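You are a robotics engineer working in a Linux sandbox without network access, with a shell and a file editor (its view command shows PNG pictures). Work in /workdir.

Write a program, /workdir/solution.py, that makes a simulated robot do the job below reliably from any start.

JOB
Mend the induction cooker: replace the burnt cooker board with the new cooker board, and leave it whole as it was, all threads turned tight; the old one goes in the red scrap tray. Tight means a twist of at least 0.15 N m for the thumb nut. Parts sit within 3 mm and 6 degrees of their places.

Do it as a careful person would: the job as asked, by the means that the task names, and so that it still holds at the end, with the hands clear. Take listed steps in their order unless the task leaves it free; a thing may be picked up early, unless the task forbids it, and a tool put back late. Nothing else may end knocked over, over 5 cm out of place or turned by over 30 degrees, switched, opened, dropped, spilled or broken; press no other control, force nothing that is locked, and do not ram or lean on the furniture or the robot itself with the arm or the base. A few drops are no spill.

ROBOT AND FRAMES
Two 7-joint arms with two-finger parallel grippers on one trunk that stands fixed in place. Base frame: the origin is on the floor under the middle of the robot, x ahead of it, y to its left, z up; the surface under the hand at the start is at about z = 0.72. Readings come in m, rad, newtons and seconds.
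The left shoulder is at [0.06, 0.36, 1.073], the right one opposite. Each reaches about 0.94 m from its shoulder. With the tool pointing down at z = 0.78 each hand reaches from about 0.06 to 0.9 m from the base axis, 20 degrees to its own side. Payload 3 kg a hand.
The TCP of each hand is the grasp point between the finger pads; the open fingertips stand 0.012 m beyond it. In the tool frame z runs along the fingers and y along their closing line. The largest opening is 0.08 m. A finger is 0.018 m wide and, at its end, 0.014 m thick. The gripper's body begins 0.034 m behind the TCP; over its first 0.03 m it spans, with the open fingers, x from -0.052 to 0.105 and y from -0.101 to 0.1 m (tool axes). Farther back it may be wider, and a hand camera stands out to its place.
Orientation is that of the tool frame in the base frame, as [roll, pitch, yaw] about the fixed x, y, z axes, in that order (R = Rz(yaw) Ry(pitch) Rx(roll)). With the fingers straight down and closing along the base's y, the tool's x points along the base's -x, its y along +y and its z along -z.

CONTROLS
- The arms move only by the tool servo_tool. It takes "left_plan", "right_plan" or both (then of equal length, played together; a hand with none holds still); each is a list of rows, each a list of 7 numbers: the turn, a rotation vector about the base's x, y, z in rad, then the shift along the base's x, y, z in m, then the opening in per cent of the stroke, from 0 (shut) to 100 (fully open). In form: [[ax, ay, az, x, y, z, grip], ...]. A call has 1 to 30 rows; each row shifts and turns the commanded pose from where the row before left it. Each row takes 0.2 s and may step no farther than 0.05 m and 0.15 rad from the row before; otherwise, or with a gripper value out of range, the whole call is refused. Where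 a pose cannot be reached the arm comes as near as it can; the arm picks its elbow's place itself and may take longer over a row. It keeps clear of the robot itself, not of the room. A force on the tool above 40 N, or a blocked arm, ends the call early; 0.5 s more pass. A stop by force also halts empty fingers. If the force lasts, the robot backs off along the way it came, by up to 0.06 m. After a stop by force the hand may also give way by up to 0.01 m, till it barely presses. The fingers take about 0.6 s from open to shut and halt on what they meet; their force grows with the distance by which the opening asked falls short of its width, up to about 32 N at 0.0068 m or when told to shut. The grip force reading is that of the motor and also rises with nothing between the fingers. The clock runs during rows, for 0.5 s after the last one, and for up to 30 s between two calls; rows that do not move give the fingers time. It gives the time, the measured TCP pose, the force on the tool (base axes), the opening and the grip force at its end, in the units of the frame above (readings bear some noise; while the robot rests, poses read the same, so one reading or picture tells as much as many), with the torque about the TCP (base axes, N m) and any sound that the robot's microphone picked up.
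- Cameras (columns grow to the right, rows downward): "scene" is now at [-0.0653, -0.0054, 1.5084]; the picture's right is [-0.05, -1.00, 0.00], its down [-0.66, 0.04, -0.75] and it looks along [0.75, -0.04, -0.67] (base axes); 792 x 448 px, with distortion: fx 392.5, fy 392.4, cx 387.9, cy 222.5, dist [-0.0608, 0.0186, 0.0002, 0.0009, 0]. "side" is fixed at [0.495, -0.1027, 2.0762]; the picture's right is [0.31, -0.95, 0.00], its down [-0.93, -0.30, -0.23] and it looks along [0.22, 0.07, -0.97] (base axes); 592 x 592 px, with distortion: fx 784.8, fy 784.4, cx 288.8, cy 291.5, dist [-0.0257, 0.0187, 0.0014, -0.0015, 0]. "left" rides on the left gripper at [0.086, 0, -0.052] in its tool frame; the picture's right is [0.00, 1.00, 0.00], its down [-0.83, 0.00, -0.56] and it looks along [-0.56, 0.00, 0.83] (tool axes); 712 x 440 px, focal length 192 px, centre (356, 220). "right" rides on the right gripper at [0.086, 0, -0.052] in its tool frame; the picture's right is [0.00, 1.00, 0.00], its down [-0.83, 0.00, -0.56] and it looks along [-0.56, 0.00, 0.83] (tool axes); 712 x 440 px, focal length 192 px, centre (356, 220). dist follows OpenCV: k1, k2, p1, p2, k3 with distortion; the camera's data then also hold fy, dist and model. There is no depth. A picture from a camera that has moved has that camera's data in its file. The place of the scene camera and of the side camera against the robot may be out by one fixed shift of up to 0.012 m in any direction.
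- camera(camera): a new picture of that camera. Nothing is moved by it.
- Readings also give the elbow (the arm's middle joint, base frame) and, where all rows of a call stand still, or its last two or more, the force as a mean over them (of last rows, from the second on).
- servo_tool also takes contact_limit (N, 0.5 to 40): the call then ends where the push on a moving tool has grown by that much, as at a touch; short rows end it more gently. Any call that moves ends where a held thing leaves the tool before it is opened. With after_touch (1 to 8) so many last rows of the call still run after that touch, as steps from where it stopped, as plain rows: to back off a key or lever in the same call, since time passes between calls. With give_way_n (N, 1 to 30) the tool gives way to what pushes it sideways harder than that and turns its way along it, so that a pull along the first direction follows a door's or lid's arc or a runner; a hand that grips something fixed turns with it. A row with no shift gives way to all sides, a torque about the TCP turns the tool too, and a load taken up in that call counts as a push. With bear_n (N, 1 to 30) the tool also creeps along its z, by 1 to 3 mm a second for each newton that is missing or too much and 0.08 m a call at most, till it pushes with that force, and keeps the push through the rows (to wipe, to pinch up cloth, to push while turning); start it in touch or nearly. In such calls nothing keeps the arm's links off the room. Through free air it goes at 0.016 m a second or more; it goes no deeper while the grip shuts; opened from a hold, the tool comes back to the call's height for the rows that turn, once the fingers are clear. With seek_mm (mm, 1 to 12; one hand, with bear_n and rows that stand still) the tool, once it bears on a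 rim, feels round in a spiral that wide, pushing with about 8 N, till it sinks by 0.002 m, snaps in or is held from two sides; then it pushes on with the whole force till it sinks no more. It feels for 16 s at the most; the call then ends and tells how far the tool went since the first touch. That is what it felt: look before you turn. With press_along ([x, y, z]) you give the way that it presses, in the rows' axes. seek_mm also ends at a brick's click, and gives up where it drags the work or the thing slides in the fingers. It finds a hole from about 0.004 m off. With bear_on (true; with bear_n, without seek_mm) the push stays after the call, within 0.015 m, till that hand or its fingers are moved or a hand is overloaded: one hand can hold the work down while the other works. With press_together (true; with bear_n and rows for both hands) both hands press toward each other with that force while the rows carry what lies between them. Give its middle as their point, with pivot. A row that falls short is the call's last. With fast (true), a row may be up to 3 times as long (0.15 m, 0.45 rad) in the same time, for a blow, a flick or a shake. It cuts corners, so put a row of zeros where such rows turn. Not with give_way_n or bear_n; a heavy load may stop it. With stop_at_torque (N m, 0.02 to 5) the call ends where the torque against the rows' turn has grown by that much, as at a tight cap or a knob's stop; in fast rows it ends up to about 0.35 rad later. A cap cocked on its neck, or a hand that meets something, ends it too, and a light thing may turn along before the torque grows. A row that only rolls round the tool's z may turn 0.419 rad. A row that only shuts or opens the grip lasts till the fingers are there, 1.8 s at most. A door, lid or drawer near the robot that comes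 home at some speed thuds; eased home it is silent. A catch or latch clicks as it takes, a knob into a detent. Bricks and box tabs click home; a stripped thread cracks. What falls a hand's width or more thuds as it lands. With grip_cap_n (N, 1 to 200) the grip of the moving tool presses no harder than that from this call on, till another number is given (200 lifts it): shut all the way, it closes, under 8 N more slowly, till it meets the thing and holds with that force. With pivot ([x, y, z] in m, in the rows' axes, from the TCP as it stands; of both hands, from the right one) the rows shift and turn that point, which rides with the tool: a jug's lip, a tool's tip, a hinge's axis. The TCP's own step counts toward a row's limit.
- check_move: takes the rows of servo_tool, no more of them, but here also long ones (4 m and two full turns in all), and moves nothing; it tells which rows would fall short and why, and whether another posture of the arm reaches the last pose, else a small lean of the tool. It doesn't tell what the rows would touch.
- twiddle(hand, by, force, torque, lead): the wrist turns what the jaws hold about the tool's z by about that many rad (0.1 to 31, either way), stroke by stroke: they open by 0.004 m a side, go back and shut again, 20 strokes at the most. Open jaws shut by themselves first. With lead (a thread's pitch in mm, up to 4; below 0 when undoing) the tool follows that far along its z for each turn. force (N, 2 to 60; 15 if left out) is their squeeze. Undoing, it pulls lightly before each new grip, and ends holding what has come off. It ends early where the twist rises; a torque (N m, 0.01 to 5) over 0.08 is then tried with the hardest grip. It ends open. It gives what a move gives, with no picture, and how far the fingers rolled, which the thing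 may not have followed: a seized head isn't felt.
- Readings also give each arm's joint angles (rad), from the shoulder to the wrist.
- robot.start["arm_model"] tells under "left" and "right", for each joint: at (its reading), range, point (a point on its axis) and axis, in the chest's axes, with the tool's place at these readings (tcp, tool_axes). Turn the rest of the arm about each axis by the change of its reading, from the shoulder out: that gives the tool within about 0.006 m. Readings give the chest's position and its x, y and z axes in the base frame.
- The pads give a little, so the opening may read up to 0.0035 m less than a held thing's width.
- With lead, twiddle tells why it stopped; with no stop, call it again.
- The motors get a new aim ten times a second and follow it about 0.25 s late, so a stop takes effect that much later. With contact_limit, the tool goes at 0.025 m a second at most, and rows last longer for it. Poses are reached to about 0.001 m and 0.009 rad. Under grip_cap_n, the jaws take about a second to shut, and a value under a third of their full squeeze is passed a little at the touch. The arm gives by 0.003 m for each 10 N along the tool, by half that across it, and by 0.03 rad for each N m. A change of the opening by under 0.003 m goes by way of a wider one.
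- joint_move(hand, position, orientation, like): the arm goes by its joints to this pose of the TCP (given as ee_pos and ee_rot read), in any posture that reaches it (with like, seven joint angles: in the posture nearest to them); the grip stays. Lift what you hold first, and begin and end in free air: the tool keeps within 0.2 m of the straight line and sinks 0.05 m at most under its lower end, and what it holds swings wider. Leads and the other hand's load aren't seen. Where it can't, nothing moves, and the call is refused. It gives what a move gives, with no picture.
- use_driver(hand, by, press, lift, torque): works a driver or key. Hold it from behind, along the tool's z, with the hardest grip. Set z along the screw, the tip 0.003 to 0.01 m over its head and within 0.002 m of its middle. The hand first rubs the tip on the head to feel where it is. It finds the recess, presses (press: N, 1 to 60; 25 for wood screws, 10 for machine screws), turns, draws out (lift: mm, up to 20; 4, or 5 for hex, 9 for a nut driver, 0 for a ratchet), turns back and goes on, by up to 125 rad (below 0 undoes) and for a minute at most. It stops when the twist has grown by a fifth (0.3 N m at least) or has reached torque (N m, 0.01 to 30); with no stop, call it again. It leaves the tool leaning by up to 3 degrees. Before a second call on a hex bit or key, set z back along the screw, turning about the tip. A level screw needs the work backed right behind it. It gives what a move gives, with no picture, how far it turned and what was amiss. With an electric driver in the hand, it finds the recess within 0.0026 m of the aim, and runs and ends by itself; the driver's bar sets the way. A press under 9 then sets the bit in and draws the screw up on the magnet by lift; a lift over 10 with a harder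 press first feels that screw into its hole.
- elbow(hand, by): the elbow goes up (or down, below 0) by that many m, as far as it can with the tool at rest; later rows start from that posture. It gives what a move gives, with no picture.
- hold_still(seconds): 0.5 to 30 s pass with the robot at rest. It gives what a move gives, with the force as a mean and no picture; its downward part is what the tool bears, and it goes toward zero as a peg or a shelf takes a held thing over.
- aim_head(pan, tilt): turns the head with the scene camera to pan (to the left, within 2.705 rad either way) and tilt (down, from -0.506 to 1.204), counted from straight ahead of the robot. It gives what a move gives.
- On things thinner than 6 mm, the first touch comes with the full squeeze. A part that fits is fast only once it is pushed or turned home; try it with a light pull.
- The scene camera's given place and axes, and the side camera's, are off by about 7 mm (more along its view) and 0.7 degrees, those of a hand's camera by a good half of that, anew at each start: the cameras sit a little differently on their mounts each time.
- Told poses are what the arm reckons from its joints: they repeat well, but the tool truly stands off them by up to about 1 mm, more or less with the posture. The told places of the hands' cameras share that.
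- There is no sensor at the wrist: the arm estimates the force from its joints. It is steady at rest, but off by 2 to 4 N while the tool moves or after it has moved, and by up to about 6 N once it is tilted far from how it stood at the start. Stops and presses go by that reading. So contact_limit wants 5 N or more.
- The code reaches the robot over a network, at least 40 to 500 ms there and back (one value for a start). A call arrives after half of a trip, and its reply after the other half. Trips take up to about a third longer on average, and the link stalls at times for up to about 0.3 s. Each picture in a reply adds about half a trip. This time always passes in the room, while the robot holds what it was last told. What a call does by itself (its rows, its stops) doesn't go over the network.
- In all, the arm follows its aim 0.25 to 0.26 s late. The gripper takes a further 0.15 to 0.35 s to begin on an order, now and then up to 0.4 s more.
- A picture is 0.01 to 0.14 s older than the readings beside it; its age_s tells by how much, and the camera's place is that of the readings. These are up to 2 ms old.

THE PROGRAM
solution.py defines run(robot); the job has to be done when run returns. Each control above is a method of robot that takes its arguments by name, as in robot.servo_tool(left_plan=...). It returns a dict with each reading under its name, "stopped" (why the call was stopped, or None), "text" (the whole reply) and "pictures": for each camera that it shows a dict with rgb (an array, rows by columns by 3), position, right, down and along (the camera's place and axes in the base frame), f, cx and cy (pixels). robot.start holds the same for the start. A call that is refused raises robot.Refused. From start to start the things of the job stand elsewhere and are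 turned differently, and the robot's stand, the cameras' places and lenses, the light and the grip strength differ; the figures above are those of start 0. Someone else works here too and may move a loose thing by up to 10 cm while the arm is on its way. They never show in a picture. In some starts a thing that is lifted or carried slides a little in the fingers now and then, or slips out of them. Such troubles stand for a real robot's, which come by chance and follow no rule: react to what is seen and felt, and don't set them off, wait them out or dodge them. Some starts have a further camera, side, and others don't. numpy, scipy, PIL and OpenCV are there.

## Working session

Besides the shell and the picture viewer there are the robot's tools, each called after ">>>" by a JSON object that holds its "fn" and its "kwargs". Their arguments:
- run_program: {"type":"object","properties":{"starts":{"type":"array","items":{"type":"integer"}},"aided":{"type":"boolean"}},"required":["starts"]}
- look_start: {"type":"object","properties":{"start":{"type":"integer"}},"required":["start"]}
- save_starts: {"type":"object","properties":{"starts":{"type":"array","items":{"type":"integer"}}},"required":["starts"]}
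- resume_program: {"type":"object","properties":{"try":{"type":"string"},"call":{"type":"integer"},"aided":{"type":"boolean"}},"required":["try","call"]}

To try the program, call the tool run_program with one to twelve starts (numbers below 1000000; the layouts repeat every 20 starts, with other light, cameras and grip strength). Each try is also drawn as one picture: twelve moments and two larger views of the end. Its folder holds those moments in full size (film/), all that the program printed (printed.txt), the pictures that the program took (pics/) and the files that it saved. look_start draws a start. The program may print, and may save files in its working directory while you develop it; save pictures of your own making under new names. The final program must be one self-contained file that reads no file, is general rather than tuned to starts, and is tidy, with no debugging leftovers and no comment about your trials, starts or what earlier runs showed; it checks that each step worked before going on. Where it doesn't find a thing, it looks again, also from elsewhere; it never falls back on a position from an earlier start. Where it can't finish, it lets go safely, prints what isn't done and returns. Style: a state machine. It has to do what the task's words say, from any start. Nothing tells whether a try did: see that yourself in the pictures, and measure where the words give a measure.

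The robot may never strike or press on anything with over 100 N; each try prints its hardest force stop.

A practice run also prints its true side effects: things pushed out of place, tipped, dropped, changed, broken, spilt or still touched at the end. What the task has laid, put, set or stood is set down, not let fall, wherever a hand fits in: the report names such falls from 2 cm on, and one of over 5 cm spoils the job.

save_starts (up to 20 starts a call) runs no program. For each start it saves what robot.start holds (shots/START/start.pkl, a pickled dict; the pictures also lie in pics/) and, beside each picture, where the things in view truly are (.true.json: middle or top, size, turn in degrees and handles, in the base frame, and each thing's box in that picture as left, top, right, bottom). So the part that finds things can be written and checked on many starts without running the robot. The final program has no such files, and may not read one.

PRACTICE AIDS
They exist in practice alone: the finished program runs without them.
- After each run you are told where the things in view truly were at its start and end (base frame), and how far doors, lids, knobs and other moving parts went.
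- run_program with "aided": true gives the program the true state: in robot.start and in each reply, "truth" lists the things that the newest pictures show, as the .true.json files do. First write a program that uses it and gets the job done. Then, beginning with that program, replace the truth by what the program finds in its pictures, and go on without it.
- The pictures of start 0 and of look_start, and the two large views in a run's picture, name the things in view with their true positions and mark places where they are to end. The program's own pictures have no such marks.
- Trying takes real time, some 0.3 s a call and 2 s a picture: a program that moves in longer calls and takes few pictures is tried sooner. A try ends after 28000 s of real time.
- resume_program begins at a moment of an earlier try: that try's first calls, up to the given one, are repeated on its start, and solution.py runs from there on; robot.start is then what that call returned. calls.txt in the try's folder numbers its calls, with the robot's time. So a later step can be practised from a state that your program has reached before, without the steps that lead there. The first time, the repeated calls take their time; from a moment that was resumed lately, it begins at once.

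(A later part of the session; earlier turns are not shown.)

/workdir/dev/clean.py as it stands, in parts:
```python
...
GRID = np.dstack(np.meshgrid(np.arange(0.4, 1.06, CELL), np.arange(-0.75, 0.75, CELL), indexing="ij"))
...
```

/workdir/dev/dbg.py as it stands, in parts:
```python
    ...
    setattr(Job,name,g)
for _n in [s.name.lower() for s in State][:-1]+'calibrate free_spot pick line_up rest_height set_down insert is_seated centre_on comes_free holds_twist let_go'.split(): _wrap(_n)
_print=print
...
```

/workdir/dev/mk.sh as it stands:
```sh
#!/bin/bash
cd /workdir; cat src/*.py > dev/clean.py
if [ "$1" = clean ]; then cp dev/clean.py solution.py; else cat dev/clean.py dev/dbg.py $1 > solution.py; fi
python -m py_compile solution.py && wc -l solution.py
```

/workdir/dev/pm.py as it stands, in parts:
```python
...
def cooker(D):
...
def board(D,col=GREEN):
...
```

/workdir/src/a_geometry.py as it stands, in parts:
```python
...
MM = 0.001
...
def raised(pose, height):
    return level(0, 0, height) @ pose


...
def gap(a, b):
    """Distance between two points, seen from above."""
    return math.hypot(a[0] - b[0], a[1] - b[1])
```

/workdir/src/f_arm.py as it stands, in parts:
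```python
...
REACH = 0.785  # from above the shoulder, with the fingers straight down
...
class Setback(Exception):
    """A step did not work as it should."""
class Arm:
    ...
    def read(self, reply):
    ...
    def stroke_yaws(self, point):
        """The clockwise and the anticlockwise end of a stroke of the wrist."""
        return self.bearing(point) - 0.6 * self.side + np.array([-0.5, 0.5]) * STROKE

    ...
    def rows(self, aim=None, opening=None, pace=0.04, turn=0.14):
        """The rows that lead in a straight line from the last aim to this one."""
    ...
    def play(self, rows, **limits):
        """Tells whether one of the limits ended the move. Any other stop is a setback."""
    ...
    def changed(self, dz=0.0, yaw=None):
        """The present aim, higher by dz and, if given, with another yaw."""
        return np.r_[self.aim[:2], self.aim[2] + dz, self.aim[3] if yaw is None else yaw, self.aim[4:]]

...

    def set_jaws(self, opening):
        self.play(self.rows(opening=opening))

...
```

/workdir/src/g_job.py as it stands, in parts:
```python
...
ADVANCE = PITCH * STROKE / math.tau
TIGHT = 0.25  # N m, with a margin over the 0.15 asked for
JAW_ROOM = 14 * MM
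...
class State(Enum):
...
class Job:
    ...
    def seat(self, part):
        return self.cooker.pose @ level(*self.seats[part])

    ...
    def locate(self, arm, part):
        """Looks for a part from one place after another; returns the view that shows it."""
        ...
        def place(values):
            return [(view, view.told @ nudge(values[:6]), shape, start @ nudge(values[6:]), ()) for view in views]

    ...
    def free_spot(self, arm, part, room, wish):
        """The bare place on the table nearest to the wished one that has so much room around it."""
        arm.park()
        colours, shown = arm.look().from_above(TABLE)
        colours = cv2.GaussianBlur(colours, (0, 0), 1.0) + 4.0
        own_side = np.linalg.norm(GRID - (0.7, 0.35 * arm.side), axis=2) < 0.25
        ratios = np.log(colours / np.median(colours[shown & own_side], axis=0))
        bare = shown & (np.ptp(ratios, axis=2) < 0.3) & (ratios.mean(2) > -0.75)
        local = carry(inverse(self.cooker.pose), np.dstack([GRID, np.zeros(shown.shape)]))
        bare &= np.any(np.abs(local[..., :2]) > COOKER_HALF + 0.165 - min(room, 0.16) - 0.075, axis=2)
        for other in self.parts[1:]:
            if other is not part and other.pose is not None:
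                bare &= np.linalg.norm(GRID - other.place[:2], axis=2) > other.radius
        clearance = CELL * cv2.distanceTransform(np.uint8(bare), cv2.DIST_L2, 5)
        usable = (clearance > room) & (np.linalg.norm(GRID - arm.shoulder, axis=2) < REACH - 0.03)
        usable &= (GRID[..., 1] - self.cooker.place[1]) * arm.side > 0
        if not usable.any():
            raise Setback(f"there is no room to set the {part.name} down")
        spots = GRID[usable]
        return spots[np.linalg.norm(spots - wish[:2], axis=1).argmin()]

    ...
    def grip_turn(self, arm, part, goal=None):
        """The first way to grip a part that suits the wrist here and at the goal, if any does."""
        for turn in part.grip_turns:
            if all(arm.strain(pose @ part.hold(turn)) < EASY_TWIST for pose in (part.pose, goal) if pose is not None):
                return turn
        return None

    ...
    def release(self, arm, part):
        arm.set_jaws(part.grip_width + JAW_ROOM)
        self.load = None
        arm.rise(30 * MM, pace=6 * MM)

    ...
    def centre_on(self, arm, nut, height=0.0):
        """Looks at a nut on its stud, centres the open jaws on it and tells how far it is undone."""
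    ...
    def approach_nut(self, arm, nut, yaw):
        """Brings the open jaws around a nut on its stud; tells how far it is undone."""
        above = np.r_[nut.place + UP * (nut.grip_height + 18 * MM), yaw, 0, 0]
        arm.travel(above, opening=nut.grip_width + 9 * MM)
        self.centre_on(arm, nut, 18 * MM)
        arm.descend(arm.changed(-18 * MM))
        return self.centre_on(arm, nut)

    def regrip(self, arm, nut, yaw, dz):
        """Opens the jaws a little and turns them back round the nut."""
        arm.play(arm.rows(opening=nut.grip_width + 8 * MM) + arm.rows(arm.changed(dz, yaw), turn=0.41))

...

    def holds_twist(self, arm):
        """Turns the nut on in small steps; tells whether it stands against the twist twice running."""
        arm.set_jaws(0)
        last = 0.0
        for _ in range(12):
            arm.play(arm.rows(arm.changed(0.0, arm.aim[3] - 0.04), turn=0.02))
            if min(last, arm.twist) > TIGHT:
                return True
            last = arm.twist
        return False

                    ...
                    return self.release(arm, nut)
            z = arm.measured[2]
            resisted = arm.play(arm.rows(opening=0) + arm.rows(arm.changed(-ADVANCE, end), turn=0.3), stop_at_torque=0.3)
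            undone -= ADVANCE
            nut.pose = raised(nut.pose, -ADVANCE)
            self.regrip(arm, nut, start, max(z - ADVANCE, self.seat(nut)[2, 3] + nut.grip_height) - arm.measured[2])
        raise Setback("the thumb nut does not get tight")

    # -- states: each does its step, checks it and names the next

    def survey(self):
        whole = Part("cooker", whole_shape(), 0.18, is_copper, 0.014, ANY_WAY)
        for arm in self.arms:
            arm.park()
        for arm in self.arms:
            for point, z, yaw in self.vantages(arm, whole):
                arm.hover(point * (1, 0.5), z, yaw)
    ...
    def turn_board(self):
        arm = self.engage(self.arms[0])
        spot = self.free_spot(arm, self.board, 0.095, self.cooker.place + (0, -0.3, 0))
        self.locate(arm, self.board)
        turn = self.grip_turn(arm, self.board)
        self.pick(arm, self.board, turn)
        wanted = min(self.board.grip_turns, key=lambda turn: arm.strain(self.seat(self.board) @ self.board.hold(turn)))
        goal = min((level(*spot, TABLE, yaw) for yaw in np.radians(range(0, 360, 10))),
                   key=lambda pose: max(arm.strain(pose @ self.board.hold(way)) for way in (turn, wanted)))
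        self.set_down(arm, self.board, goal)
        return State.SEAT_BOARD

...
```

```bash
cd /workdir; python - <<'E'
import re
p='src/g_job.py'; s=open(p).read()
a=s.index("    def holds_twist(self, arm):"); b=s.index("    # -- states")
s=s[:a]+'''    def felt_twist(self, arm):
        """Turns the nut on in small steps till the pads slip; tells the twist that it stood against."""
        def readings(count):
            return np.array([arm.creep(-0.04) for _ in range(count)])

        idle = readings(7).mean()
        arm.set_jaws(0)
        return np.convolve(readings(16) - idle, np.ones(3) / 3, "valid").max()

    def tighten(self, arm, nut):
        end, start = arm.stroke_yaws(nut.place)
        if gap(arm.aim, nut.place) > 3 * MM or abs(arm.aim[3] - start) > 0.1:
            self.approach_nut(arm, nut, start)
        lowest = self.seat(nut)[2, 3] + nut.grip_height
        resisted, undone, checks = False, 0.0, 0
        for stroke in range(20):
            if stroke % 3 == 0 or resisted or undone < 0.5 * MM:
                undone = self.centre_on(arm, nut)
            z = arm.measured[2]
            if undone < (1.0 * MM if resisted or checks else 0.25 * MM) or stroke > 11:
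                checks += 1
                if self.felt_twist(arm) > TIGHT and undone < 1.0 * MM:
                    return self.release(arm, nut)
                if checks > 4:
                    break
            resisted = arm.play(arm.rows(opening=0) + arm.rows(arm.changed(-ADVANCE, end), turn=0.3), stop_at_torque=0.25)
            undone -= ADVANCE
            nut.pose = raised(nut.pose, -ADVANCE)
            self.regrip(arm, nut, start, max(z - ADVANCE, lowest) - arm.measured[2])
        raise Setback("the thumb nut does not get tight")

'''+s[b:]
s=s.replace("TIGHT = 0.25  # N m","TIGHT = 0.2  # N m")
s=s.replace("""        usable &= (GRID[..., 1] - self.cooker.place[1]) * arm.side > 0
""","""        usable &= np.abs((GRID[..., 1] - self.cooker.place[1]) * arm.side - 0.24) < 0.24
""")
s=s.replace("""        spot = self.free_spot(arm, self.board, 0.095, self.cooker.place + (0, -0.3, 0))
        self.locate(arm, self.board)
""","""        spot = self.free_spot(arm, self.board, 0.09, self.cooker.place + (0, -0.3, 0))
        self.locate(arm, self.board)
        if self.grip_turn(arm, self.board, self.seat(self.board)) is not None and gap(self.board.place, arm.shoulder) < REACH + 15 * MM:
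            return State.SEAT_BOARD
""")
open(p,'w').write(s)
p='src/f_arm.py'; s=open(p).read()
s=s.replace('''    def set_jaws(self, opening):''','''    def creep(self, angle):
        """Turns the wrist a little and tells the twist on it."""
        self.play(self.rows(self.changed(0.0, self.aim[3] + angle), turn=0.02))
        return self.twist

    def set_jaws(self, opening):''')
open(p,'w').write(s)
E
sed -i 's/comes_free holds_twist/comes_free felt_twist/' dev/dbg.py; dev/mk.sh
```

```text
1276 solution.py
```

>>> {"fn": "run_program", "kwargs": {"starts": [2,3,4,5,6,8,9,10,11,13,14,15], "aided": true}}

```text
start 2: the program ran to its end; ended at 2 s after 6 calls; force stops 0; side effects: none; picture: runs/013_start2/film.png
truly, at the start (base frame, m): new cooker board middle [0.727, -0.207, 0.744], turned 62.0 degrees; heating coil middle [0.757, 0.01, 0.769], turned -90.0 degrees; thumb nut middle [0.808, -0.069, 0.772], turned -90.0 degrees; thumb nut middle [0.808, 0.089, 0.772], turned -90.0 degrees; thumb nut middle [0.663, 0.01, 0.772], turned -90.0 degrees; burnt cooker board middle [0.815, 0.01, 0.744], turned -90.0 degrees; scrap top [0.832, 0.306, 0.724], turned -113.0 degrees; spare board pad middle [0.783, -0.253, 0.725], turned -92.0 degrees; opened induction cooker middle [0.745, 0.01, 0.745], turned -90.0 degrees
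truly, at the end (base frame, m): new cooker board middle [0.727, -0.207, 0.744], turned 62.0 degrees; heating coil middle [0.757, 0.01, 0.769], turned -90.0 degrees; thumb nut middle [0.808, -0.069, 0.772], turned -90.0 degrees; thumb nut middle [0.808, 0.089, 0.772], turned -90.0 degrees; thumb nut middle [0.663, 0.01, 0.772], turned -90.0 degrees; burnt cooker board middle [0.815, 0.01, 0.744], turned -90.0 degrees; scrap top [0.832, 0.306, 0.724], turned -113.0 degrees; spare board pad middle [0.783, -0.253, 0.725], turned -92.0 degrees; opened induction cooker middle [0.745, 0.01, 0.745], turned -90.0 degrees
While trying to find the cooker: 100.125 is not a number from 0 to 100
   at t=0 call 0
While trying to find the cooker: 100.125 is not a number from 0 to 100
   at t=0 call 0
While trying to find the cooker: 100.125 is not a number from 0 to 100
   at t=0 call 0
While trying to find the cooker: 100.125 is not a number from 0 to 100
   at t=0 call 0
While trying to find the cooker: 100.125 is not a number from 0 to 100
   at t=0 call 0
While trying to find the cooker: 100.125 is not a number from 0 to 100
   at t=0 call 0
Not done: find the cooker; draw the cooker within reach; take off the thumb nuts; lift out the coil; put the burnt board in the tray; lay the new board ready; seat the new board; put the coil back; put the thumb nuts back; turn the thumb nuts tight; slide the cooker back to its place
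   at t=0 call 0

start 3: the program ran to its end; ended at 1024 s after 585 calls; force stops 1, the hardest at 40 N; side effects: none; picture: runs/013_start3/film.png
truly, at the start (base frame, m): new cooker board middle [0.741, -0.214, 0.744], turned 75.0 degrees; heating coil middle [0.757, 0.01, 0.769], turned -90.0 degrees; thumb nut middle [0.808, -0.069, 0.772], turned -90.0 degrees; thumb nut middle [0.808, 0.089, 0.772], turned -90.0 degrees; thumb nut middle [0.663, 0.01, 0.772], turned -90.0 degrees; burnt cooker board middle [0.815, 0.01, 0.744], turned -90.0 degrees; scrap top [0.779, 0.312, 0.724], turned -84.0 degrees; spare board pad middle [0.798, -0.228, 0.725], turned -72.0 degrees; opened induction cooker middle [0.745, 0.01, 0.745], turned -90.0 degrees; red scrap tray middle [0.779, 0.312, 0.731], turned -84.0 degrees
truly, at the end (base frame, m): new cooker board middle [0.814, 0.01, 0.744], turned -89.0 degrees; heating coil middle [0.756, 0.01, 0.769], turned -89.0 degrees; thumb nut middle [0.808, -0.069, 0.772], turned -5.0 degrees; thumb nut middle [0.806, 0.089, 0.772], turned 0.0 degrees; thumb nut middle [0.662, 0.008, 0.772], turned -124.0 degrees; burnt cooker board middle [0.779, 0.31, 0.738], turned -84.0 degrees; scrap top [0.779, 0.312, 0.724], turned -84.0 degrees; red scrap tray middle [0.779, 0.312, 0.731], turned -84.0 degrees; spare board pad middle [0.798, -0.228, 0.725], turned -72.0 degrees
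While trying to slide the cooker back to its place: stopped in row 4 (right hand): the force on the tool passed its limit at 40 N (the readings are from after the stop)
   at t=1000 call 573
The cooker is mended.
   at t=1024 call 585

start 4: the program ran to its end; ended at 361 s after 166 calls; force stops 0; side effects: ic base was pushed out of place; picture: runs/013_start4/film.png
truly, at the start (base frame, m): new cooker board middle [0.816, -0.296, 0.744], turned 33.0 degrees; heating coil middle [0.757, 0.01, 0.769], turned -90.0 degrees; thumb nut middle [0.808, -0.069, 0.772], turned -90.0 degrees; thumb nut middle [0.808, 0.089, 0.772], turned -90.0 degrees; thumb nut middle [0.663, 0.01, 0.772], turned -90.0 degrees; burnt cooker board middle [0.815, 0.01, 0.744], turned -90.0 degrees; scrap top [0.803, 0.277, 0.724], turned -101.0 degrees; spare board pad middle [0.789, -0.257, 0.725], turned -108.0 degrees; red scrap tray middle [0.803, 0.277, 0.731], turned -101.0 degrees; opened induction cooker middle [0.745, 0.01, 0.745], turned -90.0 degrees
truly, at the end (base frame, m): new cooker board middle [0.816, -0.296, 0.744], turned 33.0 degrees; heating coil middle [0.688, 0.01, 0.769], turned -89.0 degrees; thumb nut middle [0.701, -0.098, 0.738], turned -2.0 degrees; thumb nut middle [0.739, 0.089, 0.772], turned -89.0 degrees; thumb nut middle [0.594, 0.009, 0.772], turned -90.0 degrees; burnt cooker board middle [0.746, 0.009, 0.744], turned -90.0 degrees; scrap top [0.803, 0.277, 0.724], turned -101.0 degrees; spare board pad middle [0.789, -0.257, 0.725], turned -108.0 degrees; red scrap tray middle [0.803, 0.277, 0.731], turned -101.0 degrees
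While trying to take off the thumb nuts: stopped in row 12 (right hand): the held thing left the tool
   at t=175 call 73
While trying to take off the thumb nuts: the thumb nut does not stay in one place
   at t=224 call 99
While trying to take off the thumb nuts: the thumb nut does not stay in one place
   at t=270 call 123
While trying to take off the thumb nuts: the right arm fell short of its aim
   at t=315 call 144
While trying to take off the thumb nuts: the thumb nut is not in the fingers as it should be
   at t=349 call 161
While trying to take off the thumb nuts: stopped in row 1 (right hand): the held thing left the tool
   at t=352 call 163
Not done: take off the thumb nuts; lift out the coil; put the burnt board in the tray; lay the new board ready; seat the new board; put the coil back; put the thumb nuts back; turn the thumb nuts tight; slide the cooker back to its place
   at t=361 call 166

start 5: the program ran to its end; ended at 1 s after 6 calls; force stops 0; side effects: none; picture: runs/013_start5/film.png
truly, at the start (base frame, m): new cooker board middle [0.827, -0.288, 0.744], turned 67.0 degrees; heating coil middle [0.757, 0.01, 0.769], turned -90.0 degrees; thumb nut middle [0.808, -0.069, 0.772], turned -90.0 degrees; thumb nut middle [0.808, 0.089, 0.772], turned -90.0 degrees; thumb nut middle [0.663, 0.01, 0.772], turned -90.0 degrees; burnt cooker board middle [0.815, 0.01, 0.744], turned -90.0 degrees; scrap top [0.822, 0.246, 0.724], turned -89.0 degrees; spare board pad middle [0.862, -0.239, 0.725], turned -102.0 degrees
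truly, at the end (base frame, m): new cooker board middle [0.827, -0.288, 0.744], turned 67.0 degrees; heating coil middle [0.757, 0.01, 0.769], turned -90.0 degrees; thumb nut middle [0.808, -0.069, 0.772], turned -90.0 degrees; thumb nut middle [0.808, 0.089, 0.772], turned -90.0 degrees; thumb nut middle [0.663, 0.01, 0.772], turned -90.0 degrees; burnt cooker board middle [0.815, 0.01, 0.744], turned -90.0 degrees; scrap top [0.822, 0.246, 0.724], turned -89.0 degrees; spare board pad middle [0.862, -0.239, 0.725], turned -102.0 degrees
While trying to find the cooker: 100.125 is not a number from 0 to 100
   at t=0 call 0
While trying to find the cooker: 100.125 is not a number from 0 to 100
   at t=0 call 0
While trying to find the cooker: 100.125 is not a number from 0 to 100
   at t=0 call 0
While trying to find the cooker: 100.125 is not a number from 0 to 100
   at t=0 call 0
While trying to find the cooker: 100.125 is not a number from 0 to 100
   at t=0 call 0
While trying to find the cooker: 100.125 is not a number from 0 to 100
   at t=0 call 0
Not done: find the cooker; draw the cooker within reach; take off the thumb nuts; lift out the coil; put the burnt board in the tray; lay the new board ready; seat the new board; put the coil back; put the thumb nuts back; turn the thumb nuts tight; slide the cooker back to its place
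   at t=0 call 0

start 6: the program ran to its end; ended at 1108 s after 530 calls; force stops 0; side effects: none; picture: runs/013_start6/film.png
truly, at the start (base frame, m): new cooker board middle [0.704, -0.253, 0.741], turned -94.0 degrees; heating coil middle [0.757, 0.01, 0.769], turned -90.0 degrees; thumb nut middle [0.808, -0.069, 0.772], turned -90.0 degrees; thumb nut middle [0.808, 0.089, 0.772], turned -90.0 degrees; thumb nut middle [0.663, 0.01, 0.772], turned -90.0 degrees; burnt cooker board middle [0.815, 0.01, 0.744], turned -90.0 degrees; scrap top [0.811, 0.334, 0.724], turned -81.0 degrees; red scrap tray middle [0.811, 0.334, 0.731], turned -81.0 degrees; spare board pad middle [0.798, -0.245, 0.725], turned -82.0 degrees; opened induction cooker middle [0.745, 0.01, 0.745], turned -90.0 degrees
truly, at the end (base frame, m): new cooker board middle [0.813, 0.008, 0.744], turned -90.0 degrees; heating coil middle [0.756, 0.008, 0.769], turned -90.0 degrees; thumb nut middle [0.807, -0.07, 0.772], turned 108.0 degrees; thumb nut middle [0.807, 0.088, 0.772], turned -6.0 degrees; thumb nut middle [0.662, 0.008, 0.772], turned 2.0 degrees; burnt cooker board middle [0.808, 0.334, 0.738], turned -81.0 degrees; scrap top [0.811, 0.334, 0.724], turned -81.0 degrees; red scrap tray middle [0.811, 0.334, 0.731], turned -81.0 degrees; spare board pad middle [0.798, -0.245, 0.725], turned -82.0 degrees
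The cooker is mended.
   at t=1108 call 530

start 8: the program ran to its end; ended at 1 s after 6 calls; force stops 0; side effects: none; picture: runs/013_start8/film.png
truly, at the start (base frame, m): new cooker board middle [0.662, -0.243, 0.741], turned -141.0 degrees; heating coil middle [0.757, 0.01, 0.769], turned -90.0 degrees; thumb nut middle [0.808, -0.069, 0.772], turned -90.0 degrees; thumb nut middle [0.808, 0.089, 0.772], turned -90.0 degrees; thumb nut middle [0.663, 0.01, 0.772], turned -90.0 degrees; burnt cooker board middle [0.815, 0.01, 0.744], turned -90.0 degrees; scrap top [0.779, 0.332, 0.724], turned -105.0 degrees; spare board pad middle [0.763, -0.232, 0.725], turned -105.0 degrees; opened induction cooker middle [0.745, 0.01, 0.745], turned -90.0 degrees; red scrap tray middle [0.779, 0.332, 0.731], turned -105.0 degrees
truly, at the end (base frame, m): new cooker board middle [0.662, -0.243, 0.741], turned -141.0 degrees; heating coil middle [0.757, 0.01, 0.769], turned -90.0 degrees; thumb nut middle [0.808, -0.069, 0.772], turned -90.0 degrees; thumb nut middle [0.808, 0.089, 0.772], turned -90.0 degrees; thumb nut middle [0.663, 0.01, 0.772], turned -90.0 degrees; burnt cooker board middle [0.815, 0.01, 0.744], turned -90.0 degrees; scrap top [0.779, 0.332, 0.724], turned -105.0 degrees; spare board pad middle [0.763, -0.232, 0.725], turned -105.0 degrees; opened induction cooker middle [0.745, 0.01, 0.745], turned -90.0 degrees; red scrap tray middle [0.779, 0.332, 0.731], turned -105.0 degrees
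While trying to find the cooker: 100.24999999999999 is not a number from 0 to 100
   at t=0 call 0
While trying to find the cooker: 100.24999999999999 is not a number from 0 to 100
   at t=0 call 0
While trying to find the cooker: 100.24999999999999 is not a number from 0 to 100
   at t=0 call 0
While trying to find the cooker: 100.24999999999999 is not a number from 0 to 100
   at t=0 call 0
While trying to find the cooker: 100.24999999999999 is not a number from 0 to 100
   at t=0 call 0
While trying to find the cooker: 100.24999999999999 is not a number from 0 to 100
   at t=0 call 0
Not done: find the cooker; draw the cooker within reach; take off the thumb nuts; lift out the coil; put the burnt board in the tray; lay the new board ready; seat the new board; put the coil back; put the thumb nuts back; turn the thumb nuts tight; slide the cooker back to its place
   at t=0 call 0

start 9: the program ran to its end; ended at 1 s after 6 calls; force stops 0; side effects: none; picture: runs/013_start9/film.png
truly, at the start (base frame, m): new cooker board middle [0.798, -0.339, 0.744], turned -71.0 degrees; heating coil middle [0.757, 0.01, 0.769], turned -90.0 degrees; thumb nut middle [0.808, -0.069, 0.772], turned -90.0 degrees; thumb nut middle [0.808, 0.089, 0.772], turned -90.0 degrees; thumb nut middle [0.663, 0.01, 0.772], turned -90.0 degrees; burnt cooker board middle [0.815, 0.01, 0.744], turned -90.0 degrees; scrap top [0.794, 0.282, 0.724], turned -113.0 degrees; spare board pad middle [0.792, -0.256, 0.725], turned -113.0 degrees; red scrap tray middle [0.794, 0.282, 0.731], turned -113.0 degrees; opened induction cooker middle [0.745, 0.01, 0.745], turned -90.0 degrees
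truly, at the end (base frame, m): new cooker board middle [0.798, -0.339, 0.744], turned -71.0 degrees; heating coil middle [0.757, 0.01, 0.769], turned -90.0 degrees; thumb nut middle [0.808, -0.069, 0.772], turned -90.0 degrees; thumb nut middle [0.808, 0.089, 0.772], turned -90.0 degrees; thumb nut middle [0.663, 0.01, 0.772], turned -90.0 degrees; burnt cooker board middle [0.815, 0.01, 0.744], turned -90.0 degrees; scrap top [0.794, 0.282, 0.724], turned -113.0 degrees; spare board pad middle [0.792, -0.256, 0.725], turned -113.0 degrees; red scrap tray middle [0.794, 0.282, 0.731], turned -113.0 degrees; opened induction cooker middle [0.745, 0.01, 0.745], turned -90.0 degrees
While trying to find the cooker: 100.125 is not a number from 0 to 100
   at t=0 call 0
While trying to find the cooker: 100.125 is not a number from 0 to 100
   at t=0 call 0
While trying to find the cooker: 100.125 is not a number from 0 to 100
   at t=0 call 0
While trying to find the cooker: 100.125 is not a number from 0 to 100
   at t=0 call 0
While trying to find the cooker: 100.125 is not a number from 0 to 100
   at t=0 call 0
While trying to find the cooker: 100.125 is not a number from 0 to 100
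   at t=0 call 0
Not done: find the cooker; draw the cooker within reach; take off the thumb nuts; lift out the coil; put the burnt board in the tray; lay the new board ready; seat the new board; put the coil back; put the thumb nuts back; turn the thumb nuts tight; slide the cooker back to its place
   at t=0 call 0

start 10: the program ran to its end; ended at 1 s after 6 calls; force stops 0; side effects: none; picture: runs/013_start10/film.png
truly, at the start (base frame, m): new cooker board middle [0.803, -0.297, 0.744], turned 90.0 degrees; heating coil middle [0.757, 0.01, 0.769], turned -90.0 degrees; thumb nut middle [0.808, -0.069, 0.772], turned -90.0 degrees; thumb nut middle [0.808, 0.089, 0.772], turned -90.0 degrees; thumb nut middle [0.663, 0.01, 0.772], turned -90.0 degrees; burnt cooker board middle [0.815, 0.01, 0.744], turned -90.0 degrees; scrap top [0.808, 0.285, 0.724], turned -57.0 degrees; spare board pad middle [0.785, -0.233, 0.725], turned -70.0 degrees; red scrap tray middle [0.808, 0.285, 0.731], turned -57.0 degrees; opened induction cooker middle [0.745, 0.01, 0.745], turned -90.0 degrees
truly, at the end (base frame, m): new cooker board middle [0.803, -0.297, 0.744], turned 90.0 degrees; heating coil middle [0.757, 0.01, 0.769], turned -90.0 degrees; thumb nut middle [0.808, -0.069, 0.772], turned -90.0 degrees; thumb nut middle [0.808, 0.089, 0.772], turned -90.0 degrees; thumb nut middle [0.663, 0.01, 0.772], turned -90.0 degrees; burnt cooker board middle [0.815, 0.01, 0.744], turned -90.0 degrees; scrap top [0.808, 0.285, 0.724], turned -57.0 degrees; spare board pad middle [0.785, -0.233, 0.725], turned -70.0 degrees; red scrap tray middle [0.808, 0.285, 0.731], turned -57.0 degrees; opened induction cooker middle [0.745,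 0.01, 0.745], turned -90.0 degrees
While trying to find the cooker: 100.125 is not a number from 0 to 100
   at t=0 call 0
While trying to find the cooker: 100.125 is not a number from 0 to 100
   at t=0 call 0
While trying to find the cooker: 100.125 is not a number from 0 to 100
   at t=0 call 0
While trying to find the cooker: 100.125 is not a number from 0 to 100
   at t=0 call 0
While trying to find the cooker: 100.125 is not a number from 0 to 100
   at t=0 call 0
While trying to find the cooker: 100.125 is not a number from 0 to 100
   at t=0 call 0
Not done: find the cooker; draw the cooker within reach; take off the thumb nuts; lift out the coil; put the burnt board in the tray; lay the new board ready; seat the new board; put the coil back; put the thumb nuts back; turn the thumb nuts tight; slide the cooker back to its place
   at t=0 call 0

start 11: the program ran to its end; ended at 1129 s after 551 calls; force stops 2, the hardest at 40 N; side effects: none; picture: runs/013_start11/film.png
truly, at the start (base frame, m): new cooker board middle [0.822, -0.251, 0.744], turned 142.0 degrees; heating coil middle [0.757, 0.01, 0.769], turned -90.0 degrees; thumb nut middle [0.808, -0.069, 0.772], turned -90.0 degrees; thumb nut middle [0.808, 0.089, 0.772], turned -90.0 degrees; thumb nut middle [0.663, 0.01, 0.772], turned -90.0 degrees; burnt cooker board middle [0.815, 0.01, 0.744], turned -90.0 degrees; scrap top [0.782, 0.306, 0.724], turned -113.0 degrees; opened induction cooker middle [0.745, 0.01, 0.745], turned -90.0 degrees; red scrap tray middle [0.782, 0.306, 0.731], turned -113.0 degrees
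truly, at the end (base frame, m): new cooker board middle [0.813, 0.015, 0.744], turned -89.0 degrees; heating coil middle [0.757, 0.014, 0.769], turned -89.0 degrees; thumb nut middle [0.807, -0.065, 0.772], turned -2.0 degrees; thumb nut middle [0.806, 0.093, 0.772], turned 1.0 degrees; thumb nut middle [0.662, 0.013, 0.772], turned -1.0 degrees; burnt cooker board middle [0.781, 0.305, 0.738], turned -113.0 degrees; scrap top [0.782, 0.306, 0.724], turned -113.0 degrees; red scrap tray middle [0.782, 0.306, 0.731], turned -113.0 degrees; spare board pad middle [0.853, -0.243, 0.725], turned -83.0 degrees
While trying to slide the cooker back to its place: stopped in row 15 (right hand): the force on the tool passed its limit at 40 N (the readings are from after the stop)
   at t=1088 call 531
While trying to slide the cooker back to its place: stopped in row 7 (right hand): the force on the tool passed its limit at 40 N (the readings are from after the stop)
   at t=1105 call 539
The cooker is mended.
   at t=1129 call 551

start 13: the program ran to its end; ended at 813 s after 439 calls; force stops 0; side effects: ic base was pushed out of place; picture: runs/013_start13/film.png
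truly, at the start (base frame, m): new cooker board middle [0.741, -0.287, 0.744], turned 51.0 degrees; heating coil middle [0.757, 0.01, 0.769], turned -90.0 degrees; thumb nut middle [0.808, -0.069, 0.772], turned -90.0 degrees; thumb nut middle [0.808, 0.089, 0.772], turned -90.0 degrees; thumb nut middle [0.663, 0.01, 0.772], turned -90.0 degrees; burnt cooker board middle [0.815, 0.01, 0.744], turned -90.0 degrees; scrap top [0.777, 0.264, 0.724], turned -97.0 degrees; spare board pad middle [0.801, -0.244, 0.725], turned -87.0 degrees; opened induction cooker middle [0.745, 0.01, 0.745], turned -90.0 degrees
truly, at the end (base frame, m): new cooker board middle [0.748, 0.009, 0.744], turned -91.0 degrees; heating coil middle [0.689, 0.009, 0.769], turned -91.0 degrees; thumb nut middle [0.626, -0.201, 0.727], turned -130.0 degrees; thumb nut middle [0.743, 0.087, 0.778], turned 144.0 degrees; thumb nut middle [0.576, -0.202, 0.727], turned -151.0 degrees; burnt cooker board middle [0.776, 0.262, 0.738], turned -98.0 degrees; scrap top [0.777, 0.264, 0.724], turned -97.0 degrees; red scrap tray middle [0.777, 0.264, 0.731], turned -97.0 degrees; spare board pad middle [0.801, -0.244, 0.725], turned -87.0 degrees
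While trying to turn the thumb nuts tight: the thumb nut is not on its stud
   at t=660 call 345
While trying to put the thumb nuts back: the cooker is not where it was
   at t=679 call 358
While trying to put the thumb nuts back: the cooker is not where it was
   at t=704 call 373
While trying to put the thumb nuts back: the cooker is not where it was
   at t=730 call 388
While trying to put the thumb nuts back: the cooker is not where it was
   at t=753 call 403
While trying to put the thumb nuts back: the left arm fell short of its aim
   at t=770 call 412
While trying to put the thumb nuts back: the thumb nut does not stay in one place
   at t=807 call 436
Not done: put the thumb nuts back; turn the thumb nuts tight; slide the cooker back to its place
   at t=813 call 439

start 14: the program ran to its end; ended at 1165 s after 618 calls; force stops 0; side effects: none; picture: runs/013_start14/film.png
truly, at the start (base frame, m): new cooker board middle [0.841, -0.205, 0.744], turned -178.0 degrees; heating coil middle [0.757, 0.01, 0.769], turned -90.0 degrees; thumb nut middle [0.808, -0.069, 0.772], turned -90.0 degrees; thumb nut middle [0.808, 0.089, 0.772], turned -90.0 degrees; thumb nut middle [0.663, 0.01, 0.772], turned -90.0 degrees; burnt cooker board middle [0.815, 0.01, 0.744], turned -90.0 degrees; scrap top [0.842, 0.311, 0.724], turned -60.0 degrees; red scrap tray middle [0.842, 0.311, 0.731], turned -60.0 degrees; spare board pad middle [0.777, -0.226, 0.725], turned -101.0 degrees; opened induction cooker middle [0.745, 0.01, 0.745], turned -90.0 degrees
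truly, at the end (base frame, m): new cooker board middle [0.813, 0.004, 0.744], turned -91.0 degrees; heating coil middle [0.756, 0.005, 0.769], turned -91.0 degrees; thumb nut middle [0.806, -0.075, 0.772], turned -10.0 degrees; thumb nut middle [0.808, 0.083, 0.772], turned -16.0 degrees; thumb nut middle [0.662, 0.006, 0.772], turned 2.0 degrees; burnt cooker board middle [0.843, 0.31, 0.738], turned -60.0 degrees; scrap top [0.842, 0.311, 0.724], turned -60.0 degrees; spare board pad middle [0.777, -0.226, 0.725], turned -101.0 degrees; red scrap tray middle [0.842, 0.311, 0.731], turned -60.0 degrees
While trying to lift out the coil: the hand met something on its way down
   at t=445 call 219
While trying to lift out the coil: the hand met something on its way down
   at t=491 call 239
While trying to put the burnt board in the tray: stopped in row 8 (left hand): the held thing left the tool
   at t=561 call 274
The cooker is mended.
   at t=1165 call 618

start 15: the program ran to its end; ended at 1061 s after 605 calls; force stops 0; side effects: none; picture: runs/013_start15/film.png
truly, at the start (base frame, m): new cooker board middle [0.839, -0.23, 0.744], turned 76.0 degrees; heating coil middle [0.757, 0.01, 0.769], turned -90.0 degrees; thumb nut middle [0.808, -0.069, 0.772], turned -90.0 degrees; thumb nut middle [0.808, 0.089, 0.772], turned -90.0 degrees; thumb nut middle [0.663, 0.01, 0.772], turned -90.0 degrees; burnt cooker board middle [0.815, 0.01, 0.744], turned -90.0 degrees; scrap top [0.849, 0.287, 0.724], turned -100.0 degrees; opened induction cooker middle [0.745, 0.01, 0.745], turned -90.0 degrees; spare board pad middle [0.866, -0.243, 0.725], turned -100.0 degrees; red scrap tray middle [0.849, 0.287, 0.731], turned -100.0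 degrees
truly, at the end (base frame, m): new cooker board middle [0.81, 0.007, 0.744], turned -90.0 degrees; heating coil middle [0.753, 0.007, 0.769], turned -90.0 degrees; thumb nut middle [0.803, -0.072, 0.772], turned -7.0 degrees; thumb nut middle [0.804, 0.086, 0.772], turned 8.0 degrees; thumb nut middle [0.659, 0.008, 0.772], turned 3.0 degrees; burnt cooker board middle [0.841, 0.286, 0.738], turned -101.0 degrees; scrap top [0.849, 0.287, 0.724], turned -100.0 degrees; red scrap tray middle [0.849, 0.287, 0.731], turned -100.0 degrees; spare board pad middle [0.866, -0.243, 0.725], turned -100.0 degrees
While trying to put the burnt board in the tray: stopped in row 10 (left hand): the held thing left the tool
   at t=439 call 235
The cooker is mended.
   at t=1061 call 605
```

```bash
cd /workdir; awk '$1>160 && $1<230' runs/013_start4/dbg.txt | cut -c1-190 | head -50; echo; awk '$1>975' runs/013_start3/dbg.txt | cut -c1-230; echo;  awk '$1>1070' runs/013_start11/dbg.txt | cut -c1-230
```

```text
 160.9 #66    . r 11 [738.6, -71.0, 787.2] F [-0.2, 0.9, -0.5] Tz 0.04 w 0.029
 160.9 #66 > centre_on right thumb nut
 160.9 #67   find cooker True (676.4 9.8 720.1 y-0.85 t0.05) 0.89 true(677 8 720 y-1 t0) 0.0s
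 163.0 #68    . r 1 [738.8, -71.0, 786.1] F [-0.2, 0.7, -0.5] Tz 0.11 w 0.029
 163.0 #68 < centre_on 0.005713354036913976 true(739 -72 770 y-105 t0)
 166.6 #69    . r 11 [739.0, -70.7, 786.8] F [-0.4, 0.3, -0.1] Tz -0.01 w 0.0208
 166.6 #69 > comes_free right
 168.0 #70    . r 2 [738.7, -70.9, 789.2] F [-0.7, 0.4, -0.7] Tz 0.05 w 0.0208
 168.0 #70 < comes_free True 
 170.7 #71    . r 8 [738.6, -71.0, 804.5] F [-0.7, 0.2, -0.4] Tz 0.07 w 0.0208
 170.7 #72   find thumb nut True (738.5 -70.1 788.3 y172.03 t0.00) 0.85 true(739 -72 788 y124 t0) 0.0s
 170.7 #72 > set_down right thumb nut 
 175.0 #73    . r 22 [685.1, -130.8, 804.2] F [-0.5, -0.5, -0.2] Tz 0.15 w 0.0 stopped in row 12 (right hand): the held thing left the tool; the commanded pose is now the measured one
 175.0 #73 !!! While trying to take off the thumb nuts: stopped in row 12 (right hand): the held thing left the tool
 175.0 #73 > let_go
 177.1 #74    . r 1 [685.3, -130.6, 804.2] F [-0.4, -0.6, -0.7] Tz 0.11 w 0.0099
 178.6 #75    . r 2 [685.7, -131.1, 820.5] F [0.8, 1.0, -1.1] Tz -0.03 w 0.0099
 178.6 #75 > undo_nut
 178.6 #75 > free_spot right thumb nut  
 182.0 #76    . r 12 [519.7, -381.2, 960.8] F [-1.0, 0.3, -0.5] Tz 0.04 w 0.0099
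 182.0 #77 < free_spot [ 0.626 -0.198] true(701 -101 724 y87 t90)
 186.5 #78    . r 9 [685.4, -132.0, 842.3] F [0.0, 1.3, -1.4] Tz 0.0 w 0.0099
 186.5 #79   find thumb nut False (685.0 -130.9 720.0 y89.61 t0.00) 0.00 true(701 -101 724 y87 t90) 0.4s
 190.2 #80    . r 3 [685.2, -130.8, 931.0] F [1.1, 1.1, 0.1] Tz 0.04 w 0.0099
 190.2 #81   find thumb nut True (746.3 97.3 756.4 y0.00 t0.00) 0.97 true(741 86 764 y-1 t0) 0.3s
 190.2 #81 > pick right thumb nut 
 194.1 #82    . r 9 [747.1, 97.2, 800.6] F [1.1, 0.5, 0.6] Tz 0.06 w 0.035
 194.1 #83   find thumb nut True (751.7 84.9 757.2 y0.00 t0.00) 0.77 true(741 86 764 y-1 t0) 0.2s
 197.1 #84    . r 5 [751.6, 84.5, 801.7] F [-0.9, 1.7, 0.9] Tz 0.04 w 0.035
 197.1 #85   find thumb nut False (751.7 84.9 757.2 y0.00 t0.00) 0.29 true(741 86 764 y-1 t0) 0.2s
 200.9 #86    . r 8 [720.1, 64.1, 841.1] F [-0.2, 1.2, -1.1] Tz -0.03 w 0.035
 200.9 #87   find thumb nut False (751.7 84.9 757.2 y0.00 t0.00) 0.20 true(741 86 764 y-1 t0) 0.2s
 203.8 #88    . r 3 [720.0, 64.3, 931.1] F [-1.0, 0.7, -0.9] Tz -0.03 w 0.035
 203.8 #89   find thumb nut False (751.7 84.9 757.2 y0.00 t0.00) 0.07 true(741 86 764 y-1 t0) 0.5s
 208.4 #90    . r 11 [720.0, 64.3, 870.9] F [-0.8, 1.2, 0.0] Tz 0.0 w 0.035
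 208.4 #91   find thumb nut False (751.7 84.9 757.2 y0.00 t0.00) 0.12 true(741 86 764 y-1 t0) 0.3s
 213.4 #92    . r 14 [759.4, -280.0, 912.1] F [-0.6, 0.6, -1.0] Tz 0.03 w 0.035
 213.4 #93   find thumb nut True (700.7 -96.1 727.3 y0.00 t0.00) 0.59 true(701 -101 724 y87 t90) 0.4s
 217.5 #94    . r 9 [700.6, -95.4, 777.1] F [-4.6, -1.8, 10.5] Tz 0.19 w 0.0347
 217.5 #95   find thumb nut False (700.7 -96.1 727.3 y0.00 t0.00) 0.27 true(701 -101 724 y87 t90) 0.4s
 221.1 #96    . r 6 [699.9, -96.3, 841.7] F [-0.5, 0.4, -1.8] Tz -0.08 w 0.035
 221.1 #97   find thumb nut True (783.2 -31.2 723.3 y0.00 t0.00) 0.61 true(701 -101 724 y87 t90) 0.5s
 224.5 #98    . r 6 [782.3, -30.6, 767.0] F [-0.3, 0.7, 0.0] Tz 0.13 w 0.035
 224.5 #99   find thumb nut True (1016.5 -3.4 759.3 y0.00 t0.00) 0.59 true(742 86 764 y-1 t0) 0.4s
 224.5 #99 !!! While trying to take off the thumb nuts: the thumb nut does not stay in one place
 224.5 #99 > let_go
 227.1 #100    . r 1 [782.3, -30.8, 766.9] F [0.2, 0.0, -0.4] Tz 0.06 w 0.0449
 229.3 #101    . r 6 [782.3, -31.1, 821.2] F [-1.2, 1.4, -0.4] Tz 0.03 w 0.0449
 229.3 #101 > undo_nut
 229.3 #101 > free_spot right thumb nut  

 975.1 #553    . r 2 [740.0, -69.3, 779.8] F [-2.1, -1.6, 3.6] Tz 0.25 w 0.0206
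 976.0 #554    . r 2 [740.0, -69.2, 779.8] F [-0.2, 0.4, 2.2] Tz 0.26 w 0.0206
 977.0 #555    . r 2 [740.0, -69.2, 779.8] F [0.5, -1.2, 2.3] Tz 0.28 w 0.0206
 977.9 #556    . r 2 [740.0, -69.2, 779.8] F [0.3, -0.6, 1.6] Tz 0.27 w 0.0206
 978.9 #557    . r 2 [740.0, -69.2, 779.8] F [-1.1, -0.5, 2.2] Tz 0.31 w 0.0206
 980.0 #558    . r 2 [740.0, -69.2, 779.8] F [-0.6, 1.6, 2.7] Tz 0.46 w 0.0208
 981.0 #559    . r 2 [740.1, -69.3, 779.9] F [0.8, 0.7, 1.2] Tz 0.36 w 0.0208
 981.9 #560    . r 2 [740.0, -69.2, 779.9] F [-1.3, 0.5, 1.3] Tz 0.29 w 0.0212
 982.9 #561    . r 2 [739.9, -69.1, 779.9] F [0.6, 0.0, 1.7] Tz 0.38 w 0.0212
 983.8 #562    . r 2 [739.9, -69.0, 779.9] F [1.9, 0.5, 1.4] Tz 0.3 w 0.0212
 984.8 #563    . r 2 [739.9, -69.0, 779.9] F [-1.6, 1.0, 0.9] Tz 0.28 w 0.0214
 985.7 #564    . r 2 [739.9, -69.0, 779.9] F [-2.4, -1.3, 2.9] Tz 0.25 w 0.0214
 986.7 #565    . r 2 [740.0, -69.0, 779.9] F [0.6, 1.6, 1.9] Tz 0.24 w 0.0214
 986.7 #565 < felt_twist 0.37523809523809515 
 987.9 #566    . r 1 [740.0, -69.0, 779.8] F [-0.5, 1.1, 2.1] Tz 0.07 w 0.0354
 989.4 #567    . r 5 [739.7, -69.0, 810.4] F [0.2, -0.8, 1.0] Tz -0.08 w 0.0354
 989.4 #567 < tighten_nut State.PUT_BACK 
 989.4 #567 > put_back
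 992.5 #568    . r 13 [675.2, 9.9, 840.1] F [0.2, -0.6, 0.2] Tz 0.05 w 0.0354
 992.5 #569   find cooker True (675.4 9.5 719.9 y0.81 t0.04) 0.92 true(675 9 720 y1 t0) 0.0s
 995.6 #570    . r 11 [542.3, 8.6, 774.6] F [0.2, 0.4, 1.6] Tz 0.11 w 0.0184
 997.5 #571    . r 7 [542.4, 8.2, 754.7] F [-1.2, 0.2, 2.1] Tz 0.03 w 0.0184
 998.5 #572    . r 1 [542.4, 8.2, 754.7] F [-0.2, 0.6, 1.8] Tz 0.1 w 0.0028
 999.8 #573    . r 19 [547.5, 8.7, 754.4] F [-3.1, -0.2, 1.6] Tz -0.07 w 0.0028 stops so far: 1, the hardest at 40 N stopped in row 4 (right hand): the force on the tool passed its limit at 40 N (the readings are from after the st
 999.8 #573 !!! While trying to slide the cooker back to its place: stopped in row 4 (right hand): the force on the tool passed its limit at 40 N (the readings are from after the stop)
 999.8 #573 > let_go
1001.4 #574    . r 1 [547.5, 8.7, 754.4] F [0.4, -0.2, 1.4] Tz -0.11 w 0.0128 stops so far: 1, the hardest at 40 N
1003.3 #575    . r 7 [547.4, 8.9, 820.0] F [-0.3, -1.1, 1.1] Tz -0.19 w 0.0128 stops so far: 1, the hardest at 40 N
1003.3 #575 > put_back
1005.6 #576    . r 8 [675.4, 9.6, 839.5] F [-1.0, -0.2, 1.0] Tz 0.04 w 0.0128 stops so far: 1, the hardest at 40 N
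1005.6 #577   find cooker True (680.5 9.9 720.0 y0.70 t0.07) 0.91 true(680 9 720 y1 t0) 0.0s
1008.4 #578    . r 11 [546.5, 8.2, 774.7] F [-1.9, -0.8, 2.9] Tz 0.0 w 0.0178 stops so far: 1, the hardest at 40 N
1010.4 #579    . r 7 [547.1, 8.3, 754.6] F [-1.0, 0.9, 3.5] Tz 0.08 w 0.0178 stops so far: 1, the hardest at 40 N
1011.5 #580    . r 1 [547.4, 8.3, 754.8] F [0.2, 1.5, 2.5] Tz 0.07 w 0.0028 stops so far: 1, the hardest at 40 N
1015.7 #581    . r 18 [610.9, 8.3, 754.7] F [0.6, 1.4, 1.2] Tz 0.09 w 0.0028 stops so far: 1, the hardest at 40 N
1017.1 #582    . r 1 [611.0, 8.3, 754.7] F [-1.9, 0.4, 1.4] Tz -0.02 w 0.0178 stops so far: 1, the hardest at 40 N
1020.8 #583    . r 12 [742.8, 9.9, 840.3] F [-1.4, 0.1, 1.0] Tz 0.08 w 0.0178 stops so far: 1, the hardest at 40 N
1020.8 #584   find cooker True (743.6 9.6 719.7 y0.76 t0.05) 0.94 true(744 9 720 y1 t0) 0.1s
1020.8 #584 < put_back State.DONE 
1020.8 #584 > let_go
1024.2 #585    . r 12 [521.1, -382.0, 960.2] F [-1.0, 1.4, 1.2] Tz -0.04 w 0.0178 stops so far: 1, the hardest at 40 N
1024.2 #585 !!! The cooker is mended.

1070.4 #523    . r 2 [737.3, -69.4, 780.7] F [-5.8, -1.5, 4.2] Tz -0.02 w 0.0215
1070.4 #523 < felt_twist 0.40857142857142853 
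1072.3 #524    . r 1 [737.6, -69.3, 780.8] F [-1.0, 0.4, 1.0] Tz -0.14 w 0.0353
1074.1 #525    . r 5 [737.9, -68.7, 810.7] F [-1.0, -0.3, 1.5] Tz -0.02 w 0.0353
1074.1 #525 < tighten_nut State.PUT_BACK 
1074.1 #525 > put_back
1077.6 #526    . r 13 [675.5, 10.6, 840.7] F [-1.5, -1.6, 0.4] Tz -0.24 w 0.0353
1077.6 #527   find cooker True (675.8 10.4 720.1 y-0.37 t0.04) 0.90 true(675 10 720 y0 t0) 0.1s
1081.3 #528    . r 11 [541.6, 10.4, 775.3] F [-2.6, -0.6, 1.0] Tz -0.19 w 0.0184
1083.5 #529    . r 7 [541.9, 9.9, 755.1] F [-2.0, 1.3, 2.9] Tz -0.17 w 0.0184
1084.8 #530    . r 1 [541.4, 10.0, 755.1] F [-3.8, -0.3, 2.7] Tz -0.1 w 0.0029
1088.4 #531    . r 19 [587.2, 11.6, 755.1] F [-4.9, -0.3, 3.1] Tz -0.06 w 0.0029 stops so far: 1, the hardest at 40 N stopped in row 15 (right hand): the force on the tool passed its limit at 40 N (the readings are from after the 
1088.4 #531 !!! While trying to slide the cooker back to its place: stopped in row 15 (right hand): the force on the tool passed its limit at 40 N (the readings are from after the stop)
1088.4 #531 > let_go
1089.9 #532    . r 1 [587.2, 11.6, 755.2] F [-2.9, 0.8, 2.5] Tz -0.15 w 0.0129 stops so far: 1, the hardest at 40 N
1092.1 #533    . r 7 [587.0, 11.9, 819.2] F [-2.4, 0.6, 0.5] Tz -0.27 w 0.0129 stops so far: 1, the hardest at 40 N
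1092.1 #533 > put_back
1094.6 #534    . r 8 [675.9, 9.6, 840.0] F [-2.5, -0.6, 2.5] Tz -0.28 w 0.0129 stops so far: 1, the hardest at 40 N
1094.6 #535   find cooker True (721.5 12.5 720.1 y-0.12 t0.04) 0.93 true(721 12 720 y0 t0) 1.0s
1099.0 #536    . r 11 [587.9, 12.6, 774.1] F [-2.0, 0.5, 1.8] Tz -0.07 w 0.0179 stops so far: 1, the hardest at 40 N
1101.2 #537    . r 7 [588.2, 12.5, 754.8] F [-2.0, 0.7, 3.3] Tz -0.1 w 0.0179 stops so far: 1, the hardest at 40 N
1102.7 #538    . r 1 [587.3, 12.8, 754.7] F [-5.2, 1.5, 2.2] Tz -0.21 w 0.0029 stops so far: 1, the hardest at 40 N
1104.6 #539    . r 8 [600.9, 12.9, 754.6] F [-2.8, 0.4, 1.7] Tz -0.19 w 0.0029 stops so far: 2, the hardest at 40 N stopped in row 7 (right hand): the force on the tool passed its limit at 40 N (the readings are from after the sto
1104.6 #539 !!! While trying to slide the cooker back to its place: stopped in row 7 (right hand): the force on the tool passed its limit at 40 N (the readings are from after the stop)
1104.6 #539 > let_go
1106.0 #540    . r 1 [600.9, 12.9, 754.6] F [-2.1, 0.0, 1.0] Tz -0.13 w 0.0129 stops so far: 2, the hardest at 40 N
1108.4 #541    . r 7 [601.0, 13.1, 819.4] F [-1.2, -0.5, -0.1] Tz -0.19 w 0.0129 stops so far: 2, the hardest at 40 N
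1108.4 #541 > put_back
1110.8 #542    . r 8 [721.4, 12.7, 840.2] F [-3.2, 0.3, 2.0] Tz -0.05 w 0.0129 stops so far: 2, the hardest at 40 N
1110.8 #543   find cooker True (734.9 13.7 719.9 y0.17 t0.02) 0.92 true(735 13 720 y0 t0) 0.2s
1114.5 #544    . r 11 [602.2, 13.3, 774.3] F [-2.5, 0.3, 0.2] Tz -0.06 w 0.0179 stops so far: 2, the hardest at 40 N
1116.8 #545    . r 7 [601.8, 13.3, 754.3] F [-0.4, -0.2, 1.4] Tz -0.11 w 0.0179 stops so far: 2, the hardest at 40 N
1118.2 #546    . r 1 [601.2, 13.4, 754.5] F [-2.7, -2.0, 4.6] Tz -0.23 w 0.0029 stops so far: 2, the hardest at 40 N
1119.8 #547    . r 4 [609.9, 13.3, 754.2] F [-6.2, -1.8, 4.2] Tz -0.14 w 0.0029 stops so far: 2, the hardest at 40 N
1122.0 #548    . r 1 [610.0, 13.3, 754.2] F [-2.3, -0.8, -0.2] Tz -0.21 w 0.0179 stops so far: 2, the hardest at 40 N
1125.3 #549    . r 12 [744.5, 12.7, 839.2] F [-3.6, 1.2, 2.0] Tz -0.19 w 0.0179 stops so far: 2, the hardest at 40 N
1125.3 #550   find cooker True (744.3 14.3 720.0 y0.36 t0.03) 0.93 true(744 14 720 y0 t0) 0.1s
1125.3 #550 < put_back State.DONE 
1125.3 #550 > let_go
1129.0 #551    . r 12 [519.5, -380.9, 958.8] F [-0.8, -0.2, 0.2] Tz -0.06 w 0.0179 stops so far: 2, the hardest at 40 N
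1129.0 #551 !!! The cooker is mended.
```

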